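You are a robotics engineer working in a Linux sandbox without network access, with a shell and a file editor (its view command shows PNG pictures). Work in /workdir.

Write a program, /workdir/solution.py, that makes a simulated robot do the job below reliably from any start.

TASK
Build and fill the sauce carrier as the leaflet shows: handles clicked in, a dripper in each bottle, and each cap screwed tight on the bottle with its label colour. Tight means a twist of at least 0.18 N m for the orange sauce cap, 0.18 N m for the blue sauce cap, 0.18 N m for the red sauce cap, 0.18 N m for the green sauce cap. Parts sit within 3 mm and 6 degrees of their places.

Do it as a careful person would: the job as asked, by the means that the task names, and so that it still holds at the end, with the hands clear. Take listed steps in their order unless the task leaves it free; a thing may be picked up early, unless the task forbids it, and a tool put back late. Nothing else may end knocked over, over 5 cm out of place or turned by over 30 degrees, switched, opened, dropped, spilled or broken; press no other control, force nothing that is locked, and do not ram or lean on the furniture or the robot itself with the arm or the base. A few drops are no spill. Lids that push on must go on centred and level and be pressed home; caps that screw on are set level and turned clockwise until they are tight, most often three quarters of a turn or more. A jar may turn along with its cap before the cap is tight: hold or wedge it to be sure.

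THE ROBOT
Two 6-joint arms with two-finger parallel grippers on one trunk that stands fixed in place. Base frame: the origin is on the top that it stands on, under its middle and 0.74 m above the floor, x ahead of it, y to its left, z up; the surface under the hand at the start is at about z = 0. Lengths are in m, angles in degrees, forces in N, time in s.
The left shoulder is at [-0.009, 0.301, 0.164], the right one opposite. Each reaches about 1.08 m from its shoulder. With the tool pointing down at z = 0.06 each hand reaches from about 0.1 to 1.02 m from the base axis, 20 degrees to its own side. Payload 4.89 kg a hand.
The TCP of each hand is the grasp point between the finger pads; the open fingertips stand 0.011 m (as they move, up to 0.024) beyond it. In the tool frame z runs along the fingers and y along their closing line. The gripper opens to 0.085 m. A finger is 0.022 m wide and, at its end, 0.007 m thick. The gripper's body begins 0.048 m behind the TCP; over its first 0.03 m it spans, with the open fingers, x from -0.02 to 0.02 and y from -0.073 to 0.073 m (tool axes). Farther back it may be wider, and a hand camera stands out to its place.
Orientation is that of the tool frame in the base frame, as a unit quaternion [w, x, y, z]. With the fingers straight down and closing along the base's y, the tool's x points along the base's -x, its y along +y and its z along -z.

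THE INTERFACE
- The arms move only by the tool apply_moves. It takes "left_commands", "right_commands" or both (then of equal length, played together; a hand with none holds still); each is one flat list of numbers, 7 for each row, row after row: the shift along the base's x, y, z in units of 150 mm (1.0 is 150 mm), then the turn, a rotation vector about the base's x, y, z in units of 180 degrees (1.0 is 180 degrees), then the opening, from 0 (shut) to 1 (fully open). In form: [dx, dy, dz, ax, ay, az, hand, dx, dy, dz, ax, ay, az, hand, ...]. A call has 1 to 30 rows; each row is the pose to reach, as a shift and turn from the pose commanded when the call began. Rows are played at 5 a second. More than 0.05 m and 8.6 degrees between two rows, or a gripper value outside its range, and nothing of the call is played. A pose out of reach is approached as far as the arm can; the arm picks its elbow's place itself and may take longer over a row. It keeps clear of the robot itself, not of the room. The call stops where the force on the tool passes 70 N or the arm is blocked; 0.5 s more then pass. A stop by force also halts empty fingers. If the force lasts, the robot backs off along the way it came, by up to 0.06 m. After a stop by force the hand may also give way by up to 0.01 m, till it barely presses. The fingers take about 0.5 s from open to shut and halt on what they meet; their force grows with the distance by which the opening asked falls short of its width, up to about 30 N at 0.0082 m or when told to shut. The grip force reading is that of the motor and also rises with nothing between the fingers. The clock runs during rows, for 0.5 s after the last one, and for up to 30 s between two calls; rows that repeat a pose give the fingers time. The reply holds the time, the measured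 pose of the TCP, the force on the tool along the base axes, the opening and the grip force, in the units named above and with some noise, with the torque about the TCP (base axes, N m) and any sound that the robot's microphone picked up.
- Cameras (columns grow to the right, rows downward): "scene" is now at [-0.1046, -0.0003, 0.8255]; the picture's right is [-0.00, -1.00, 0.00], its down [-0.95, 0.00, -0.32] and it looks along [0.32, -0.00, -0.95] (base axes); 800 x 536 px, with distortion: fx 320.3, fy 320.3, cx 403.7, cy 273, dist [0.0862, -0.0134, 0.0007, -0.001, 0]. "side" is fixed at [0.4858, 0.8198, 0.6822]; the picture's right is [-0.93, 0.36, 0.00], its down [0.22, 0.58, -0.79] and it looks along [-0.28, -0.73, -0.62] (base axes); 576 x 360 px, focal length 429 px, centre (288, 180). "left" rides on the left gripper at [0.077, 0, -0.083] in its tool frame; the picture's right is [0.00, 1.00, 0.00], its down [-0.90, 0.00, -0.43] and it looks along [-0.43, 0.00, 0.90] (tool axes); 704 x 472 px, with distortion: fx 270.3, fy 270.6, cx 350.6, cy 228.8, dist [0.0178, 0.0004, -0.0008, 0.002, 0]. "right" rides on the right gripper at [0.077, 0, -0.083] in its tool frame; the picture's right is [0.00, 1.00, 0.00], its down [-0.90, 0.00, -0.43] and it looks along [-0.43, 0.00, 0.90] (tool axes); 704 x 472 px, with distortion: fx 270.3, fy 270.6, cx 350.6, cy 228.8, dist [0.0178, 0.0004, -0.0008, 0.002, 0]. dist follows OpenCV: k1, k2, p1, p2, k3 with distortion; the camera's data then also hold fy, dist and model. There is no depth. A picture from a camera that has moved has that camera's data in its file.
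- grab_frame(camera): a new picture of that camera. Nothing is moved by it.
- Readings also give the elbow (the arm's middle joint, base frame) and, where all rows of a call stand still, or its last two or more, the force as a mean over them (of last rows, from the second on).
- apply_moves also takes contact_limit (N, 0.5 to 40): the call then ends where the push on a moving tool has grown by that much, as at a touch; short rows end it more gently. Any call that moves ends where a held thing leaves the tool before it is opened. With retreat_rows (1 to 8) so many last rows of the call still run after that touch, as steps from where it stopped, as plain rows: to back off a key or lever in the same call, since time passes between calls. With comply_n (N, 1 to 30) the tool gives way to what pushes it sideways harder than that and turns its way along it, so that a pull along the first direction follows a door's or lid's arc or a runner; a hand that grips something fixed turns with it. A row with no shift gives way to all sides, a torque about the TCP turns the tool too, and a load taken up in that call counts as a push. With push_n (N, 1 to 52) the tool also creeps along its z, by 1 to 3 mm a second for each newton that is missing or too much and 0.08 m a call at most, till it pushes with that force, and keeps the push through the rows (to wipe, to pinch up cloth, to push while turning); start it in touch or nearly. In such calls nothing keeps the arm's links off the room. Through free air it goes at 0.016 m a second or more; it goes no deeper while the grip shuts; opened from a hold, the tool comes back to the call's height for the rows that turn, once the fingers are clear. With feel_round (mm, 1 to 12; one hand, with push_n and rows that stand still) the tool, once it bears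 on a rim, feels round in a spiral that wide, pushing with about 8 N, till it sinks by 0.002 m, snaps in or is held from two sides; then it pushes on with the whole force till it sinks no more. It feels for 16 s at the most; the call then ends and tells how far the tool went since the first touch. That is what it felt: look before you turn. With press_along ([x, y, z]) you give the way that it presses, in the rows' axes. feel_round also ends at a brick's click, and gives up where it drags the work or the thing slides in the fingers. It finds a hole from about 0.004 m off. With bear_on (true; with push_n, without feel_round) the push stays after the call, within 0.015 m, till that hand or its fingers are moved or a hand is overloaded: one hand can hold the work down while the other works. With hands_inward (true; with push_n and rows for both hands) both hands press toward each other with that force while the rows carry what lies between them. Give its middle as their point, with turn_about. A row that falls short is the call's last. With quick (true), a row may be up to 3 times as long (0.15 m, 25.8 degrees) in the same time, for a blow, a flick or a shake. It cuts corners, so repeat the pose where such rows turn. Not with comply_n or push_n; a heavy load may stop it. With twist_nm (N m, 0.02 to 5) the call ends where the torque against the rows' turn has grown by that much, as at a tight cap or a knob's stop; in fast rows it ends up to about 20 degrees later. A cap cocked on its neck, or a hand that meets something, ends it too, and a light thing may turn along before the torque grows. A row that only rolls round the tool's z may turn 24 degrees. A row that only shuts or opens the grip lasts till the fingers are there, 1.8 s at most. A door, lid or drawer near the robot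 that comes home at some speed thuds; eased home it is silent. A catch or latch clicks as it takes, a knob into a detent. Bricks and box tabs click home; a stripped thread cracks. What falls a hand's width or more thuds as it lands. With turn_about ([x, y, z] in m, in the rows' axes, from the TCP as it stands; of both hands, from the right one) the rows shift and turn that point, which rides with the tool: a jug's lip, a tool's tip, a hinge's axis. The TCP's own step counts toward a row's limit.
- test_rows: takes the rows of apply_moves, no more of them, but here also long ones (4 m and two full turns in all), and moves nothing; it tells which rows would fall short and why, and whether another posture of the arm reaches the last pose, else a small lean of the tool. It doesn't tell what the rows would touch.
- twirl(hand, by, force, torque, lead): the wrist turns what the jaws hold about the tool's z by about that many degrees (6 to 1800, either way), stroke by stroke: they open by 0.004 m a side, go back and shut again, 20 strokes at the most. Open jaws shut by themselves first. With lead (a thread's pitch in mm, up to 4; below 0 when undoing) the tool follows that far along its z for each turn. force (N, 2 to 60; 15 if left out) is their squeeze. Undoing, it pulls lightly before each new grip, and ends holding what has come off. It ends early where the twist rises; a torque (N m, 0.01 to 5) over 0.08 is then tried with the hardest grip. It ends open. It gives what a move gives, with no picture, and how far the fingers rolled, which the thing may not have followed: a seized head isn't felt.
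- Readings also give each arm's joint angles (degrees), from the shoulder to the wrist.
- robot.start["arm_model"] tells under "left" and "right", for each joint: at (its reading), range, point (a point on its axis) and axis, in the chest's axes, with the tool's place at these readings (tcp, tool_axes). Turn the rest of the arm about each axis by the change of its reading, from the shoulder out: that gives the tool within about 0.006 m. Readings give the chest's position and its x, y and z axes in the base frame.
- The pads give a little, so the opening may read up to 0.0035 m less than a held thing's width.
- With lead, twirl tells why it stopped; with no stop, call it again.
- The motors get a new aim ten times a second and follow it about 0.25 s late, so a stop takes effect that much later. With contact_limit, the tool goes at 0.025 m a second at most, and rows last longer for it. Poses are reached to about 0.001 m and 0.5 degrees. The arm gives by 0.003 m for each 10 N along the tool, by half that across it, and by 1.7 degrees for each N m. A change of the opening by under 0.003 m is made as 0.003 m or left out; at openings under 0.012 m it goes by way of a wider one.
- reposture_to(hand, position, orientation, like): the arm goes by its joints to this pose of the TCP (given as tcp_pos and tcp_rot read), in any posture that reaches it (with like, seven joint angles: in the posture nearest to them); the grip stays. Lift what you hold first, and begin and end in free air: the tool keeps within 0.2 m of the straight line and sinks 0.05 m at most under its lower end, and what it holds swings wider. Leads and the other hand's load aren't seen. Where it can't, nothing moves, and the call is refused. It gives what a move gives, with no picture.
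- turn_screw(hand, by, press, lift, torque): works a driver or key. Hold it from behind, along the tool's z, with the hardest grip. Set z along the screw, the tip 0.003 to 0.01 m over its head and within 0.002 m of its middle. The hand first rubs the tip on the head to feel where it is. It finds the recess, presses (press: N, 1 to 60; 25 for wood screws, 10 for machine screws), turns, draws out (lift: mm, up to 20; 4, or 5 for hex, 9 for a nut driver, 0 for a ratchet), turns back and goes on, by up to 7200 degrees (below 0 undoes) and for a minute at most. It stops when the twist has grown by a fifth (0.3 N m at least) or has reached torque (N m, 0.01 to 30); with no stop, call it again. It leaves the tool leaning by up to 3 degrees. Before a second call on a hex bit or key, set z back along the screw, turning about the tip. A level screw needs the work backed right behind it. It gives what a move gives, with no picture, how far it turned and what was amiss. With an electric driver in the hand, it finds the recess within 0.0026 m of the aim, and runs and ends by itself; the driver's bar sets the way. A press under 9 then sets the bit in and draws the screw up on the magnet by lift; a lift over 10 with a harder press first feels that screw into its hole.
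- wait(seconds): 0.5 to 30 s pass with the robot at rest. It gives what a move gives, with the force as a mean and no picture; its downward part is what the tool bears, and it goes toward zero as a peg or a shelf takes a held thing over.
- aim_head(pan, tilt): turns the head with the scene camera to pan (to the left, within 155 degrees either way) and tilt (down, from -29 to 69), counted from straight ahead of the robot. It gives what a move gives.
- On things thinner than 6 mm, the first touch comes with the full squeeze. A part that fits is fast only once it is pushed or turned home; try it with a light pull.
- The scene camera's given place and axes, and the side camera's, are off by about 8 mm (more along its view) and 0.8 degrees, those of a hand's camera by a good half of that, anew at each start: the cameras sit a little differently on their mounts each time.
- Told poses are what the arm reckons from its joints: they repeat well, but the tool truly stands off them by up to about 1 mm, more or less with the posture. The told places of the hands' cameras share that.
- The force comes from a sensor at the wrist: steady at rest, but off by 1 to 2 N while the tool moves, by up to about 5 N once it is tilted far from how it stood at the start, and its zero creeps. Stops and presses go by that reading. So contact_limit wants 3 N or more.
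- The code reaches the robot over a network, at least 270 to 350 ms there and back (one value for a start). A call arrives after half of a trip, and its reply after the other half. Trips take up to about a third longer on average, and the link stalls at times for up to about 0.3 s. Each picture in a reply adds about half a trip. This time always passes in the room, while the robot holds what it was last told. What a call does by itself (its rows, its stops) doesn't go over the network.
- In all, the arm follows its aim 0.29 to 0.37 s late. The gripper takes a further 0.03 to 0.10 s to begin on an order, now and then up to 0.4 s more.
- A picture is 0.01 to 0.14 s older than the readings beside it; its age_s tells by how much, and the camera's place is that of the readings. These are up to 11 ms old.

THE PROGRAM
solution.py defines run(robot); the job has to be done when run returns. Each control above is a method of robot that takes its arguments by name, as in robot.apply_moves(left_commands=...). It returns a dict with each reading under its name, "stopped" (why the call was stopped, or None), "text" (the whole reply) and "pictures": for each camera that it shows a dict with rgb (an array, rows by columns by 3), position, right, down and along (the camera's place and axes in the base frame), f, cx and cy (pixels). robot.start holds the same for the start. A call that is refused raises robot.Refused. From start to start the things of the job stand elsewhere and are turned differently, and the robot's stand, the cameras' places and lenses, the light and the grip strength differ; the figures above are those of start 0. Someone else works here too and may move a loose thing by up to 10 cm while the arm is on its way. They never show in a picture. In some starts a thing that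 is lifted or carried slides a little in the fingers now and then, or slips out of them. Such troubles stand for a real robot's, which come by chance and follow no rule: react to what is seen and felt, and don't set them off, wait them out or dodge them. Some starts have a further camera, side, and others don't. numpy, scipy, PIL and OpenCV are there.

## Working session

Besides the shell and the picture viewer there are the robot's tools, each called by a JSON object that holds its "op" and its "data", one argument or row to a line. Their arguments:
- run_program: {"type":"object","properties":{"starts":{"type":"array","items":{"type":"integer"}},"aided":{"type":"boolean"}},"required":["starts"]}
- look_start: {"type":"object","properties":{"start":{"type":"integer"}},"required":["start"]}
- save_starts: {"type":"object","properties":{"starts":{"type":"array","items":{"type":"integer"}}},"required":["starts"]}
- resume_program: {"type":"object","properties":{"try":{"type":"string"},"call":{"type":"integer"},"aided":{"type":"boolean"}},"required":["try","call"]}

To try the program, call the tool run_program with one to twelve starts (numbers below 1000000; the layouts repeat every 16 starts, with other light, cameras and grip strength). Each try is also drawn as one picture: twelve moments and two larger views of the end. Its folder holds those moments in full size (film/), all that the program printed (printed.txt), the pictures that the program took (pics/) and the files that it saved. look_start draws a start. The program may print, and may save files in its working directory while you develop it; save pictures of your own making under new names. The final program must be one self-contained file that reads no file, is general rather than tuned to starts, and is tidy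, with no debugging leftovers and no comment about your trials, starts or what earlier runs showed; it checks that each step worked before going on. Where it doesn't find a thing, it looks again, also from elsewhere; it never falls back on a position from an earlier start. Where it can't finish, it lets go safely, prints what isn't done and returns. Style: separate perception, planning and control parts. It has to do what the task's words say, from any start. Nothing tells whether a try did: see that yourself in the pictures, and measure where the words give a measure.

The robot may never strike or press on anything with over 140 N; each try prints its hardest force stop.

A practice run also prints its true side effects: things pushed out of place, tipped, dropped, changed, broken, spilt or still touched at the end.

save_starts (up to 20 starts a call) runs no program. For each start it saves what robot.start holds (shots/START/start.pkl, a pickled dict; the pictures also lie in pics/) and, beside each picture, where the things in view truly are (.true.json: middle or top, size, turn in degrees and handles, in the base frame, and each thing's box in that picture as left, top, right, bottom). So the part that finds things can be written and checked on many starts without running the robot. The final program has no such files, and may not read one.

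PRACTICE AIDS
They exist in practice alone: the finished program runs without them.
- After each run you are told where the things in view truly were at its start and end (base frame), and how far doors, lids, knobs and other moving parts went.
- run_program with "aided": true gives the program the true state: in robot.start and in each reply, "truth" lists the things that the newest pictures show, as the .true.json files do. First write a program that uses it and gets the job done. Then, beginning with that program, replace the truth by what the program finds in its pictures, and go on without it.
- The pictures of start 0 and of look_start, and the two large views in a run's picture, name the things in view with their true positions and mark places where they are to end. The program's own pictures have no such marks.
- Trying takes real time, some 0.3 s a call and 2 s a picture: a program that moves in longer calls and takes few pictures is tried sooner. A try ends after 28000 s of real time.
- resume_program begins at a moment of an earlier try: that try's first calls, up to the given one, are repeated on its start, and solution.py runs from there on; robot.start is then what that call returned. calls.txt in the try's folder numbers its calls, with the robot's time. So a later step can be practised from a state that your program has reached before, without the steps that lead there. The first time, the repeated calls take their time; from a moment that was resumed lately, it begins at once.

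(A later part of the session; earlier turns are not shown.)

```bash
cd /workdir && wc -l src/*.py && ls dev && ls
```

```text
   23 src/a_head.py
  251 src/b_geometry.py
  252 src/c_kit.py
  252 src/d_vision.py
  308 src/e_finding.py
  213 src/f_arm.py
  269 src/g_plans.py
  148 src/h_hand.py
  309 src/i_job.py
 2025 total
build.sh
calib0.pkl
calib0.py
debug.py
dims.py
dims2.py
dims3.py
handfit.py
lg.sh
lib.py
mini.py
mini2.py
mini3.py
mini4.py
mont.py
mounts.pkl
par.sh
probe.py
rect.py
resume.sh
show_views.py
slides.py
sub.py
t_bundle.py
t_det.py
t_inhand.py
t_mount.py
t_plan.py
t_scene.py
t_tint.py
util.py
dev
pics
runs
shots
solution.py
src
start0
truth16.txt
```

```bash
cd /workdir && cat src/a_head.py src/b_geometry.py src/c_kit.py
```

```text
"""Build and fill the sauce carrier with two arms.

The file has five parts: geometry, the kit's shapes, perception, planning and control.
Lengths are in metres and angles in radians unless a name says otherwise. A pose is a
4 x 4 matrix. Each part's own frame has its origin in the middle of its foot, z up.
"""
import copy
import itertools
from dataclasses import dataclass
from functools import cached_property, lru_cache

import cv2
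import numpy as np
from scipy.optimize import linear_sum_assignment
from scipy.sparse.csgraph import dijkstra
from scipy.spatial.distance import cdist
from scipy.spatial.transform import Rotation

MM = 0.001
DEG = np.pi / 180
X, Y, Z = np.eye(3)


# ======================================================================================
# Geometry
# ======================================================================================

def shift(vector):
    """A pose that only shifts. Like the next few functions, it also works on stacks."""
    pose = np.tile(np.eye(4), np.shape(vector)[:-1] + (1, 1))
    pose[..., :3, 3] = vector
    return pose


def turn(rotation_vector):
    pose = shift(np.zeros(np.shape(rotation_vector)))
    pose[..., :3, :3] = Rotation.from_rotvec(rotation_vector).as_matrix()
    return pose


def standing(position, yaw=0.0):
    pose = shift(position)
    pose[..., 0, 0] = pose[..., 1, 1] = np.cos(yaw)
    pose[..., 0, 1], pose[..., 1, 0] = -np.sin(yaw), np.sin(yaw)
    return pose


def inverse(pose):
    result = pose.copy()
    result[..., :3, :3] = np.swapaxes(pose[..., :3, :3], -1, -2)
    result[..., :3, 3:] = -result[..., :3, :3] @ pose[..., :3, 3:]
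    return result


def apply(pose, points):
    """The points moved by one pose, or one copy of them for each pose of a stack."""
    origin = pose[:3, 3] if pose.ndim == 2 else pose[:, None, :3, 3]
    return np.asarray(points) @ np.swapaxes(pose[..., :3, :3], -1, -2) + origin


def raised(pose, height):
    return shift(height * Z) @ pose


def backed_off(pose, distance):
    """The pose drawn back along its own z."""
    return pose @ shift(-distance * Z)


def grid(*axes):
    return np.stack(np.meshgrid(*axes, indexing="ij"), axis=-1).reshape(-1, len(axes))


def nudged(pose, step):
    """The pose shifted by step[:3] and turned about its origin by step[3:], in outer axes."""
    result = turn(step[3:]) @ pose
    result[:3, 3] = pose[:3, 3] + step[:3]
    return result


def difference(pose, other):
    """The step that nudges `other` into `pose`."""
    rotation = Rotation.from_matrix(pose[:3, :3] @ other[:3, :3].T)
    return np.r_[pose[:3, 3] - other[:3, 3], rotation.as_rotvec()]


def yaw_of(pose):
    return np.arctan2(pose[1, 0], pose[0, 0])


def wrapped(angle):
    return (angle + np.pi) % (2 * np.pi) - np.pi


def length(vectors):
    return np.linalg.norm(vectors, axis=-1)


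def unit(vectors):
    return vectors / np.maximum(length(vectors), 1e-12)[..., None]


def circle(count):
    angles = (np.arange(count) + 0.5) * 2 * np.pi / count
    return np.c_[np.cos(angles), np.sin(angles), np.zeros(count)]


class Solid:
    """A convex body with flat faces: all points p with normals @ p <= offsets."""

    def __init__(self, normals, offsets, corners, frame):
        self.back, self.corners = inverse(frame), apply(frame, corners)
        self.normals = normals @ frame[:3, :3].T
        self.offsets = offsets + self.normals @ frame[:3, 3]

    def distance(self, points):
        beyond = self.beyond(apply(self.back, points))
        return length(np.maximum(beyond, 0)) + np.minimum(beyond.max(axis=-1), 0)

    def hides(self, eye, points, margin):
        """Which points lie behind the body, grown by the margin, as seen from the eye."""
        start = self.normals @ eye - self.offsets - margin
        rate = (points - eye) @ self.normals.T
        rate[np.abs(rate) < 1e-12] = 1e-12
        crossing = -start / rate
        enter = np.where(rate < 0, crossing, 0).max(axis=-1)
        leave = np.where(rate > 0, crossing, 1).min(axis=-1)
        return np.maximum(enter, 0) < np.minimum(leave, 1)


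class Box(Solid):
    def __init__(self, spans, frame):
        self.low, self.high = np.sort(spans, axis=1).T
        super().__init__(np.r_[np.eye(3), -np.eye(3)], np.r_[self.high, -self.low], grid(*spans), frame)

    def beyond(self, local):
        return np.maximum(self.low - local, local - self.high)


class Cone(Solid):
    def __init__(self, z0, r0, z1, r1, frame, sides=24):
        self.heights, self.radii, self.frame = (z0, z1), (r0, r1), frame
        radial = circle(sides)
        normals = unit(radial * (z1 - z0) + Z * (r0 - r1))
        offsets = np.sum(normals * (radial * r0 * np.cos(np.pi / sides) + Z * z0), axis=1)
        super().__init__(np.r_[normals, [Z, -Z]], np.r_[offsets, z1, -z0],
                         np.r_[radial * r0 + Z * z0, radial * r1 + Z * z1], frame)

    def beyond(self, local):
        height = local[..., 2]
        return np.stack([length(local[..., :2]) - np.interp(height, self.heights, self.radii),
                         np.maximum(self.heights[0] - height, height - self.heights[1])], axis=-1)

    def silhouettes(self, eye):
        (z0, z1), (r0, r1), local = self.heights, self.radii, apply(self.back, eye)
        cosine = (r0 + (r1 - r0) * (local[2] - z0) / (z1 - z0)) / max(length(local[:2]), MM)
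        for sign in (1, -1) if abs(cosine) < 1 else ():
            angle = np.arctan2(local[1], local[0]) + sign * np.arccos(cosine)
            radial = np.array([np.cos(angle), np.sin(angle), 0])
            yield apply(self.frame, [radial * r0 + Z * z0, radial * r1 + Z * z1])


class Shape:
    """A rigid thing as convex solids, with the edges that it shows in a picture.

    The building methods take millimetres and return the shape, so that they chain.
    """

    def __init__(self, spacing_mm=2.0):
        self.spacing = spacing_mm * MM
        self.solids, self.cones = [], []
        self.points, self.tangents = np.zeros((0, 3)), np.zeros((0, 3))

    def _add_edge(self, points, tangents):
        self.points = np.r_[self.points, points]
        self.tangents = np.r_[self.tangents, np.broadcast_to(tangents, points.shape)]

    def _along(self, start, end):
        count = max(1, int(round(length(end - start) / self.spacing)))
        return start + np.outer((np.arange(count) + 0.5) / count, end - start)

    def boxes(self, spans_mm, frame=np.eye(4), creases=True):
        """Adds boxes that are joined into one body, and the creases of that body."""
        boxes = [Box(np.array(spans) * MM, frame) for spans in spans_mm]
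        self.solids += boxes
        for box in boxes if creases else ():
            for start, end in itertools.combinations(box.corners, 2):
                across = np.eye(3)[start == end]
                if len(across) != 2:
                    continue
                points = self._along(start, end)
                filled = sum(self.distance(points + 0.1 * MM * (signs @ across)) < 0
                             for signs in np.array([[1, 1], [1, -1], [-1, 1], [-1, -1]]))
                self._add_edge(points[filled % 2 == 1], unit(end - start))
        return self

    def lathe(self, profile_mm, frame=np.eye(4)):
        """Adds a turned body, given as (height, radius) pairs along the frame's z."""
        profile = np.array(profile_mm) * MM
        for (z0, r0), (z1, r1) in zip(profile, profile[1:]):
            if z1 > z0:
                self.cones.append(Cone(z0, r0, z1, r1, frame))
                self.solids.append(self.cones[-1])
        return self

    def rings(self, rings_mm, frame=np.eye(4)):
        """Adds round edges, given as (height, radius) pairs along the frame's z."""
        for height, radius in np.array(rings_mm) * MM:
            radial = circle(max(16, int(2 * np.pi * radius / self.spacing)))
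            self._add_edge(apply(frame, radial * radius + Z * height),
                           np.cross(Z, radial) @ frame[:3, :3].T)
        return self

    def lines(self, vertices_mm):
        """Adds a chain of straight edges."""
        vertices = np.array(vertices_mm) * MM
        for start, end in zip(vertices, vertices[1:]):
            self._add_edge(self._along(start, end), unit(end - start))
        return self

    @cached_property
    def corners(self):
        return np.vstack([solid.corners for solid in self.solids])

    @cached_property
    def cores(self):
        """Points well inside the solids."""
        return np.vstack([(solid.corners + solid.corners.mean(axis=0)) / 2 for solid in self.solids])

    @cached_property
    def extremes(self):
        """Some dozens of the corners, spread evenly over the shape."""
        chosen = self.corners[:1]
        for _ in range(60):
            chosen = np.r_[chosen, self.corners[[cdist(self.corners, chosen).min(axis=1).argmax()]]]
        return chosen

    @cached_property
    def bounds(self):
        return Box(np.c_[self.corners.min(axis=0), self.corners.max(axis=0)], np.eye(4))

    @cached_property
    def crosswise(self):
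        """The same shape with only the edges along its y; the others tell little when seen edge-on."""
        shape, along_y = copy.copy(self), np.abs(self.tangents[:, 1]) > 0.99
        shape.points, shape.tangents = self.points[along_y], self.tangents[along_y]
        return shape

    @cached_property
    def middle(self):
        return (self.bounds.low + self.bounds.high) / 2

    def distance(self, points):
        return np.min([solid.distance(points) for solid in self.solids], axis=0)

    def hides(self, eye, points, margin):
        if not self.solids:
            return np.zeros(len(points), bool)
        hidden = self.bounds.hides(eye, points, margin)
        if hidden.any():
            hidden[hidden] = np.any([solid.hides(eye, points[hidden], margin)
                                     for solid in self.solids], axis=0)
        return hidden

    def outline(self, eye):
        """Points and tangents of the edges and silhouettes in sight of the eye."""
        points, tangents = [self.points], [self.tangents]
        for cone in self.cones:
            for start, end in cone.silhouettes(eye):
                points.append(self._along(start, end))
                tangents.append(np.tile(unit(end - start), (len(points[-1]), 1)))
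        points, tangents = np.vstack(points), np.vstack(tangents)
        seen = ~self.hides(eye, points, -0.1 * MM)
        return points[seen], tangents[seen]


# ======================================================================================
# The kit and the hand
# ======================================================================================

def mirrored(spans_list, axis):
    """The boxes and their mirror images along one axis."""
    flipped = [[(-high, -low) if index == axis else (low, high)
                for index, (low, high) in enumerate(spans)] for spans in spans_list]
    return list(spans_list) + flipped


def base_shape():
    end = [[(119.3, 137.3), (-45, 45), (12, 72)], [(112.1, 119.3), (-26.9, 26.9), (12, 72)]]
    end += mirrored([[(112.1, 119.3), (34.4, 45), (12, 72)]], 1)
    shape = Shape(2.5).boxes([[(-137.3, 137.3), (-48, 48), (0, 12)]] + mirrored(end, 0))
    for hole in grid((-128.4, 128.4), (-28.1, 28.1), [0]):
        shape.rings([(72, 3.5)], shift(hole * MM))
    return shape


def slat_shape():
    teeth = mirrored([[(3.6, 53.4), (-3, 3), (0, 55)], [(60.6, 118), (-3, 3), (0, 55)]], 0)
    return Shape(1.5).boxes([[(-118, 118), (-3, 3), (0, 30)]] + teeth)


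def divider_shape():
    hooks = mirrored([[(34.3, 40), (-2.5, 2.5), (20, 30)]], 0)
    return Shape(1.25).boxes([[(-40, 40), (-2.5, 2.5), (30, 56)],
                              [(-26.5, 26.5), (-2.5, 2.5), (0, 30)]] + hooks)


def handle_shape():
    grip, across = [(-15.8, 7.4), (15.8, 7.4)], shift(66.5 * MM * Z) @ turn(X * 90 * DEG)
    shape = Shape().lathe(grip, across).rings(grip, across)
    wire = np.array([(0, 28.1, 0), (0, 28.1, 55), (0, 26.6, 60.8), (0, 22.4, 65), (0, 16, 66.5)])
    for half in wire, wire * [1, -1, 1]:
        for start, step in zip(half, np.diff(half, axis=0)):
            frame = shift(start * MM) @ turn(-X * np.arctan2(step[1], step[2]))
            shape.lathe([(0, 2.9), (length(step), 2.9)], frame)
    return shape


def bottle_shape():
    profile = [(0, 22.6), (18, 22.6), (42, 21.6), (58, 23.2), (82, 23.2), (100, 17.8),
               (120, 10), (130, 10), (130, 10.9), (142, 10.9)]
    return Shape().lathe(profile).rings([(0, 22.6), (82, 23.2), (142, 10.9), (142, 7.4)])


def dripper_shape():
    profile = [(0, 6.75), (9.3, 6.75), (9.3, 10.1), (12, 10.1), (12, 6.15), (22, 6.15)]
    return Shape(1).lathe(profile).rings([(0, 6.75), (12, 10.1), (22, 6.15), (22, 1.7)])


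def cap_shape():
    profile = [(0, 14.65), (30, 14.65)]
    return Shape(1.5).lathe(profile).rings(profile)


def tray_shape(half_x, half_y, racks=()):
    shape = Shape(5).boxes(racks)
    floor = [[(-half_x, half_x), (-half_y, half_y), (0, 4)]]
    rims = mirrored([[(half_x - 7, half_x), (-half_y, half_y), (4, 12)]], 0)
    rims += mirrored([[(-half_x, half_x), (half_y - 7, half_y), (4, 12)]], 1)
    for x, y in (half_x, half_y), (-half_x, -half_y):
        shape.lines([(x, -0.88 * y, 12), (x, 0.88 * y, 12)])
        shape.lines([(-0.9 * x, y, 12), (0.9 * x, y, 12)])
    return shape.boxes(floor + rims, creases=False)


def leaflet_shape():
    """The room that the leaning leaflet takes, with its origin in the middle of its lower edge."""
    return Shape().boxes([[(0, 10), (-225, 225), (0, 305)]], turn(Y * 30 * DEG), creases=False)


@dataclass(frozen=True)
class Pinch:
    """A way to hold a part, in millimetres and degrees.

    The pads meet the part `width` apart, on either side of `point`, along `closing`. The
    fingertips reach `bite` beyond that point. The hand may lean by any of the `leans`.
    """
    point: tuple
    width: float
    bite: float
    leans: tuple
    closing: tuple = (0, 1, 0)


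@dataclass(eq=False)
class Kind:
    """What things of one sort have in common.

    `skin` lists points of the surface (mm) that show one of the `colours`, and `tints` tell
    the sauces apart. `rests` are the turns (degrees) from upright in which it can lie, and
    `spins` the turns about its own z that change nothing. Things that are hard to spot are first
    sought on their `tray`, which may have `sockets` for them (x, y in mm, yaw in degrees). A thing
    counts as seen with `least_in_sight` of its outline in sight, and `least_support` of that on edges.
    """
    name: str
    count: int
    shape: Shape
    colours: tuple = ()
    skin: np.ndarray = None
    tints: tuple = ()
    rests: tuple = ((0, 0, 0),)
    spins: tuple = (0, 180)
    tray: "Kind" = None
    sockets: tuple = ()
    least_in_sight: float = 0.6
    least_support: float = 0.55
    pinches: tuple = ()

    @property
    def is_round(self):
        return len(self.spins) > 2

    @cached_property
    def resting_poses(self):
        """One pose for each way of lying, on a floor at z = 0 with the middle over the origin."""
        turns = turn(np.array(self.rests) * DEG) @ shift(-self.shape.middle)
        return shift(-apply(turns, self.shape.corners).min(axis=1) * Z) @ turns


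def band(radius, *heights):
    return np.vstack([circle(6) * radius + Z * height for height in heights])


ANY_SPIN = tuple(range(0, 360, 15))
SAUCES = ("orange", "blue", "red", "green")
RACKS = [[(50, 131.5), (-126, 126), (4, 18.5)], [(-12, 12), (-120, 120), (4, 18)],
         [(-95, -64.5), (-110, 110), (4, 22)]]
TRAY_FLOOR = 4 * MM
CAP_WIDTH = 29.7 * MM
LOOSE, HELD, FITTED = "loose", "held", "fitted"

LEAFLET = Kind("leaflet", 1, leaflet_shape())
BLUE_TRAY = Kind("blue tray", 1, tray_shape(147.5, 133, RACKS), ("slate",),
                 grid((-125, -40, 30), np.linspace(-110, 110, 6), [4]), spins=(0,), least_support=0.68)
WHITE_TRAY = Kind("white tray", 1, tray_shape(149, 120.5), ("white",),
                  grid(np.linspace(-130, 130, 5), np.linspace(-105, 105, 4), [4]),
                  least_in_sight=0.7, least_support=0.7)
BASE = Kind("base", 1, base_shape(), ("walnut",),
            np.r_[grid((-90, -30, 30, 90), (-20, 20), [12]), grid((-128, 128), (-40, 0, 40), [72])],
            least_in_sight=0.45, least_support=0.65,
            pinches=(Pinch((124.7, 0, 60), 25.2, 14, (0, 15), closing=(1, 0, 0)),))
SLAT = Kind("slat", 2, slat_shape(), ("wood",), grid((-105, -80, -30, 30, 80, 105), [0], (35, 54)),
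            rests=((0, 0, 0), (90, 0, 0)), tray=BLUE_TRAY, sockets=((62, 0, 90), (120, 0, 90)),
            least_in_sight=0.45, least_support=0.5,
            pinches=(Pinch((0, 0, 44), 6, 12, (0, 15, 30)),))
DIVIDER = Kind("divider", 3, divider_shape(), ("wood",), grid((-30, -10, 10, 30), [0], (36, 55)),
               rests=((0, 0, 0), (90, 0, 0)), tray=BLUE_TRAY,
               sockets=((0, -88, 90), (0, 0, 90), (0, 88, 90)),
               least_in_sight=0.45, least_support=0.45,
               pinches=(Pinch((0, 0, 47), 5, 10, (0, 15, 30)),))
HANDLE = Kind("handle", 2, handle_shape(), ("red",),
              apply(turn(X * 90 * DEG), band(4, -11, 11)) + 66.5 * Z,
              rests=((0, 0, 0), (0, 86, 0)), tray=BLUE_TRAY, sockets=((-80, -60, 0), (-80, 60, 0)),
              least_support=0.48, pinches=(Pinch((0, 0, 52), 62, 9, (0, 15, 30, 45, 60)),))
BOTTLE = Kind("bottle", 4, bottle_shape(), ("orange", "white", "red", "green"),
              np.r_[band(16, 15), band(16, 92), band(11, 106)],
              tints=((0.22, 0.27), (0.06, 0.14), (0.62, 0.45), (0.02, 0.42)),
              rests=((0, 0, 0), (0, 90, 0)), spins=ANY_SPIN, least_in_sight=0.7, least_support=0.52,
              pinches=(Pinch((0, 0, 135), 22.4, 13, (0, 15, 30)), Pinch((0, 0, 66), 46.4, 14, (30, 45, 60))))
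DRIPPER = Kind("dripper", 4, dripper_shape(), ("white",), np.r_[band(8, 12), band(4.5, 22)],
               rests=((0, 0, 0), (0, 108, 0), (0, 70, 0)), spins=ANY_SPIN,
               tray=WHITE_TRAY, least_in_sight=0.8, least_support=0.45,
               pinches=(Pinch((0, 0, 18), 12.5, 6.2, (0,)), Pinch((0, 0, 11), 20.2, 4, (15, 30, 45, 60, 75)),))
CAP = Kind("cap", 4, cap_shape(), SAUCES, np.r_[band(10, 8), band(10, 28)],
           tints=((0.46, 0.54), (-0.3, -0.32), (1.0, 0.17), (-0.32, 0.38)),
           rests=((0, 0, 0), (0, 90, 0)), spins=ANY_SPIN, least_in_sight=0.7, least_support=0.65,
           pinches=(Pinch((0, 0, 20), 29.7, 8, (0, 15, 30, 45, 60)),))
TRAYS = (BLUE_TRAY, WHITE_TRAY)
FIXTURES = TRAYS + (BASE,)
PARTS = (BOTTLE, CAP, HANDLE, SLAT, DIVIDER, DRIPPER)
KINDS = FIXTURES + PARTS


@dataclass(eq=False)
class Thing:
    """One thing, as last seen.

    `extent` tells how much outline that sighting rested on. A thing that sits in a socket or a
    seat has a `carrier`, and goes along with it.
    """
    kind: Kind
    pose: np.ndarray
    tint: np.ndarray = None
    support: float = 0.0
    extent: float = 0.0
    sauce: str = ""
    doubted: bool = False
    state: str = LOOSE
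    carrier: "Thing" = None

    @property
    def upright(self):
        return self.pose[2, 2] > 0.99

    @property
    def middle(self):
        return apply(self.pose, self.kind.shape.middle)

    @property
    def corners(self):
        return apply(self.pose, self.kind.shape.corners)

    def distance(self, points):
        return self.kind.shape.distance(apply(inverse(self.pose), points))

    def overlaps(self, other):
        return any(a.distance(apply(b.pose, b.kind.shape.cores)).min() < -MM
                   for a, b in ((self, other), (other, self)))


def fingertip(width):
    """How far the fingertips stand beyond the TCP at this opening."""
    return -0.0328 + np.sqrt(0.0572 ** 2 - (width / 2 - 0.0057) ** 2)


def hand_shape(width):
    """The fingers, their links and the palm in the tool frame."""
    gap, tip = width / 2 / MM, fingertip(width) / MM
    finger = [[(-11, 11), (gap, gap + 7), (tip - 37.5, tip)],
              [(-7.5, 7.5), (gap + 7, gap + 13), (tip - 37.5, tip - 6)],
              [(-14, 14), (gap, gap + 32), (tip - 55, tip - 37.5)],
              [(-19, 19), (max(gap * 0.6, 5), 72), (-90, tip - 55)]]
    return Shape(50).boxes(mirrored(finger, 1) + [[(-20, 20), (-45, 45), (-90, -54)]])


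def open_fingers():
    """The edges of the fully open fingers that a hand's camera sees."""
    shape = Shape(1.5)
    for chain in ([(10.54, 49.82, -25), (10.62, 49.75, -10)],
                  [(10.81, 49.48, -1), (10.74, 49.45, 6)],
                  [(10.05, 48.91, 8.63), (10.05, 42.74, 8.57)],
                  [(6, 42.85, 10.9), (-6, 42.85, 10.9)],
                  [(-11.28, 42.98, 5), (-11.48, 43.07, -25)],
                  [(9.17, 28.03, -50.98), (8.88, 19.59, -60.48)],
                  [(11.22, 74.8, -46.08), (11.88, 74.36, -38.16)],
                  [(8.18, 65.77, -34.24), (8.33, 60.65, -32.52)]):
        shape.lines(chain).lines(np.array(chain) * [1, -1, 1])
    return shape


OPEN_FINGERS = open_fingers()
CAMERA_HOUSINGS = Shape().boxes([[(60, 98), (-21, 21), (-120, -78)], [(-55, -33), (-20, 20), (-125, -80)]],
                                creases=False)
FULLY_OPEN = 0.085
SIDES = ("left", "right")
OTHER = {"left": "right", "right": "left"}
```

```bash
cd /workdir && cat src/d_vision.py
```

```text
# ======================================================================================
# Perception: pictures, and fitting a shape's edges to them
# ======================================================================================

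NOMINAL_MOUNT = shift([0.077, 0, -0.083]) @ turn(Y * -25.5 * DEG) @ turn(Z * 90 * DEG)

# Ranges of hue (degrees), saturation and brightness (relative to the picture's).
COLOUR_RANGES = {
    "walnut": ((-25, 30), (0.10, 0.62), (0.2, 0.95)),
    "slate": ((130, 260), (0.02, 0.42), (0.5, 1.6)),
    "white": ((0, 360), (0, 0.32), (0.72, 9)),
    "wood": ((18, 44), (0.25, 0.9), (0.45, 1.7)),
    "orange": ((15, 38), (0.2, 0.92), (0.5, 9)),
    "red": ((-15, 21), (0.4, 1), (0.35, 9)),
    "green": ((43, 165), (0.16, 1), (0.3, 9)),
    "blue": ((200, 245), (0.3, 1), (0.25, 9)),
}


def sample(image, pixels, method=cv2.INTER_LINEAR):
    """Reads an image at any array of (column, row) positions; outside it reads zero."""
    count = pixels[..., 0].size
    padded = np.zeros((count // 1024 + 1, 1024, 2), np.float32)
    padded.reshape(-1, 2)[:count] = pixels.reshape(-1, 2)
    values = cv2.remap(image, padded, None, method).reshape(padded.size // 2, -1)
    return values[:count].reshape(pixels.shape[:-1] + image.shape[2:])


def trust_in(contrast):
    return contrast ** 2 / (contrast ** 2 + 0.04 ** 2)


class Picture:
    """What a camera delivered: its lens, and the edges and colours in the image."""

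    def __init__(self, frame):
        self.focal = np.array([frame["f"], frame.get("fy", frame["f"])])
        self.centre = np.array([frame["cx"], frame["cy"]])
        self.distortion = np.asarray(frame.get("dist", np.zeros(5)), float)
        self.rgb = cv2.GaussianBlur(np.asarray(frame["rgb"], np.float32), (0, 0), 0.7)
        self.size = np.array(self.rgb.shape[1::-1])
        self.slopes = [cv2.Scharr(self.rgb, -1, *order, scale=1 / 32) for order in ((1, 0), (0, 1))]
        self.level = cv2.GaussianBlur(self.rgb.mean(axis=2), (0, 0), 4) + 40

    def pixels_of(self, local):
        """Projects points that are given in the camera's frame."""
        depth = np.maximum(local[..., 2], 0.005)
        x, y = local[..., 0] / depth, local[..., 1] / depth
        k1, k2, p1, p2, _ = self.distortion
        r2 = np.minimum(x * x + y * y, 3.5)
        scale = 1 + k1 * r2 + k2 * r2 * r2 + np.clip(2 * p1 * y + 2 * p2 * x, -0.1, 0.1)
        return np.stack([x * scale + p2 * r2, y * scale + p1 * r2], -1) * self.focal + self.centre

    def edge_strength(self, pixels, normals):
        """The change of colour per pixel across and along the given edges."""
        dx, dy = (sample(slope, pixels, cv2.INTER_CUBIC) for slope in self.slopes)
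        nx, ny = normals[..., :1], normals[..., 1:]
        return length(dx * nx + dy * ny), length(dy * nx - dx * ny)

    def edges(self):
        """The pixels on edges, with the edges' directions and how far they are trusted."""
        dx, dy = self.slopes
        xx, xy, yy = (np.einsum("ijk,ijk->ij", *pair) for pair in ((dx, dx), (dx, dy), (dy, dy)))
        contrast = np.sqrt(np.hypot(xx - yy, 2 * xy)) / self.level
        strong = contrast > 0.015
        pixels = np.argwhere(strong)[:, ::-1]
        angles = 0.5 * np.arctan2(2 * xy[strong], (xx - yy)[strong])
        across = np.c_[np.cos(angles), np.sin(angles)]
        peak = contrast[strong] >= np.maximum(sample(contrast, pixels + across),
                                              sample(contrast, pixels - across))
        return pixels[peak], angles[peak] + np.pi / 2, trust_in(contrast[strong][peak])

    @cached_property
    def nearness(self):
        """How near an edge lies, by coarseness (0 to 3), direction (0 to 7), row and column."""
        pixels, angles, trust = self.edges()
        maps = np.zeros((4, 8, *self.size[::-1]), np.uint8)
        for index in range(8):
            lines = np.zeros(self.size[::-1], np.float32)
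            apart = np.abs(wrapped(2 * angles - index * np.pi / 4)) / 2
            lines[pixels[:, 1], pixels[:, 0]] = trust * np.clip(2 - apart / (15 * DEG), 0, 1)
            fine = cv2.convertScaleAbs(cv2.GaussianBlur(lines, (0, 0), 1.6), alpha=4 * 255)
            for coarseness, size in enumerate((1, 3, 7, 15)):
                maps[coarseness, index] = cv2.dilate(fine, np.ones((size, size), np.uint8))
        return maps

    def rough_support(self, points, tangents, poses_in_camera, coarseness=0):
        """How well edges back up each outline point (columns) in each of many poses (rows)."""
        pixels = self.pixels_of(apply(poses_in_camera, points))
        along = self.pixels_of(apply(poses_in_camera, points + MM * tangents)) - pixels
        direction = np.round(np.arctan2(along[..., 1], along[..., 0]) * 8 / np.pi).astype(int) % 8
        column, row = np.moveaxis(np.clip(np.round(pixels), 0, self.size - 1).astype(int), -1, 0)
        return self.nearness[coarseness, direction, row, column] / 255, pixels

    @cached_property
    def colour_masks(self):
        hue, saturation, value = cv2.split(cv2.cvtColor(self.rgb, cv2.COLOR_RGB2HSV))
        value /= np.percentile(value[::4, ::4], 70)
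        return {name: ((hue - h0) % 360 <= h1 - h0) & (s0 <= saturation) & (saturation <= s1)
                & (v0 <= value) & (value <= v1)
                for name, ((h0, h1), (s0, s1), (v0, v1)) in COLOUR_RANGES.items()}

    def has_colour(self, colours, pixels):
        mask = np.any([self.colour_masks[colour] for colour in colours], axis=0)
        return sample(mask.astype(np.uint8), pixels, cv2.INTER_NEAREST) > 0


@dataclass
class View:
    """A picture, its camera's pose, and the (shape, pose) pairs known to be in the way."""
    picture: Picture
    pose: np.ndarray
    screens: tuple = ()

    @property
    def eye(self):
        return self.pose[:3, 3]

    def past(self, things):
        """The same view, with these things in the way too."""
        screens = [(thing.kind.shape, thing.pose) for thing in things]
        return View(self.picture, self.pose, (*self.screens, *screens))

    def project(self, points):
        return self.picture.pixels_of(apply(inverse(self.pose), points))

    def shows(self, points, border=3):
        """Which points lie inside the picture and behind none of its screens."""
        pixels = self.project(points)
        seen = np.all((pixels >= border) & (pixels < self.picture.size - border), axis=-1)
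        seen &= (points - self.eye) @ self.pose[:3, 2] > 0.02
        short_of_points = points + 2.5 * MM * unit(self.eye - points)
        for shape, pose in self.screens:
            back = inverse(pose)
            seen[seen] = ~shape.hides(apply(back, self.eye), apply(back, short_of_points[seen]), MM)
        return seen

    @cached_property
    def open_pixels(self):
        """A map of the pixels that no screen covers, for quick tests. Flat screens don't count."""
        mask = np.ones(self.picture.size[::-1], np.uint8)
        for shape, pose in self.screens:
            for corners in (apply(pose, solid.corners) for solid in shape.solids):
                if corners[:, 2].max() > 0.025 and ((corners - self.eye) @ self.pose[:3, 2]).max() > 0:
                    pixels = np.clip(self.project(corners), -2e4, 2e4).astype(np.int32)
                    cv2.fillConvexPoly(mask, cv2.convexHull(pixels), 0)
        return mask

    def share(self, values, pixels, least=0.6):
        """The mean of each row's values at open pixels; it fades as fewer than `least` are open."""
        seen = sample(self.open_pixels, pixels, cv2.INTER_NEAREST)
        return (values * seen).mean(axis=-1) / np.maximum(seen.mean(axis=-1), least)


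class EdgeMatch:
    """The edges that one view shows near the outline of one shape."""

    STEP = 0.5

    def __init__(self, view, shape, pose, spread_px):
        points, tangents = shape.outline(apply(inverse(pose), view.eye))
        seen = view.shows(apply(pose, points))
        self.picture, self.points, self.spread = view.picture, points[seen], spread_px
        self.in_sight = seen.mean()
        self.pixels = view.project(apply(pose, self.points))
        along = view.project(apply(pose, self.points + tangents[seen] * shape.spacing)) - self.pixels
        self.weights = np.minimum(length(along) / 3, 1)
        self.normals = unit(along[:, ::-1] * [-1, 1])
        reach = np.ceil(2.5 * spread_px) + 1
        steps = np.arange(-reach, reach + self.STEP, self.STEP)
        probes = self.pixels[:, None] + steps[:, None] * self.normals[:, None]
        across, beside = view.picture.edge_strength(probes, self.normals[:, None])
        before, here, after = across[:, :-2], across[:, 1:-1], across[:, 2:]
        peak = (here > before) & (here >= after) & (here > 2 * beside[:, 1:-1])
        bend = np.where(peak, before - 2 * here + after, -1)
        self.offsets = steps[1:-1] + peak * self.STEP * 0.5 * (before - after) / bend
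        self.trust = trust_in(peak * here / sample(view.picture.level, self.pixels)[:, None])

    def moved(self, pose_in_camera):
        """How far each outline point moves across its edge if the shape has this pose."""
        pixels = self.picture.pixels_of(apply(pose_in_camera, self.points))
        return np.sum((pixels - self.pixels) * self.normals, axis=1)

    def pull(self, moved=0.0):
        """For each point: how far the likely edge lies off, and how well it is supported."""
        gaps = self.offsets - np.reshape(moved, (-1, 1))
        likelihood = self.trust * np.exp(-0.5 * (gaps / self.spread) ** 2)
        sharp = likelihood ** 2
        return (sharp * gaps).sum(axis=1) / (sharp.sum(axis=1) + 1e-12), likelihood.max(axis=1)

    @property
    def mean_support(self):
        return self.weights @ self.pull()[1] / (self.weights.sum() + 1)

    @property
    def support(self):
        return support_of([self])


def support_of(matches):
    """The share of the outlines in sight that lies on edges, in the direction where it is least."""
    whole, backed = np.eye(2), np.zeros((2, 2))
    for match in matches:
        weighted = match.normals.T * match.weights
        whole += weighted @ match.normals
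        backed += weighted * match.pull()[1] @ match.normals
    return np.linalg.eigvals(np.linalg.solve(whole, backed)).real.min()


def fit_edges(pairs, poses_in_camera, sigmas, spreads_px=(4, 2, 1.2, 0.8)):
    """Finds the parameters that lay the shapes' outlines onto the edges in their views.

    `pairs` lists (view, shape); `poses_in_camera(parameters)` gives a pose for each pair;
    `sigmas` tells how far each parameter is expected to stray from zero.
    """
    sigmas = np.asarray(sigmas, float)
    free = np.diag(sigmas)[sigmas > 0]
    state = np.zeros(len(free))
    for spread in spreads_px:
        matches = [EdgeMatch(view, shape, view.pose @ pose, spread)
                   for (view, shape), pose in zip(pairs, poses_in_camera(state @ free))]
        probes = [poses_in_camera(state @ free + 0.01 * direction) for direction in free]
        slopes = [np.stack([match.moved(probe[index]) / 0.01 for probe in probes], axis=1)
                  for index, match in enumerate(matches)]
        step = np.zeros(len(free))
        for _ in range(6):
            normal, gradient = np.eye(len(free)), -(state + step)
            for match, slope in zip(matches, slopes):
                gaps, support = match.pull(slope @ step)
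                weights = match.weights * support / (support + 0.3)
                normal += slope.T @ (slope * weights[:, None])
                gradient += slope.T @ (gaps * weights)
            step += np.linalg.solve(normal, gradient)
        state += step
    return state @ free


def measure_mount(pictures):
    """Finds where a hand's camera sits on the tool, from the open fingers in its pictures."""
    offsets = grid(np.arange(-12, 12.1, 1.2), np.arange(-12, 12.1, 1.2), np.arange(-24, 24.1, 2))
    mounts = NOMINAL_MOUNT @ shift(offsets * MM)
    sketch = OPEN_FINGERS.points[::2], OPEN_FINGERS.tangents[::2]
    support = sum(picture.rough_support(*sketch, inverse(mounts))[0].mean(axis=1) for picture in pictures)
    pairs = [(View(picture, np.eye(4)), OPEN_FINGERS) for picture in pictures]
    fits = []
    for rough in mounts[np.argsort(-support)[:5]]:
        step = fit_edges(pairs, lambda step: [inverse(nudged(rough, step))] * len(pairs),
                         [2 * MM] * 3 + [0.5 * DEG] * 3)
        fits.append(nudged(rough, step))
    return max(fits, key=lambda fit: sum(EdgeMatch(*pair, inverse(fit), 1).support for pair in pairs))
```

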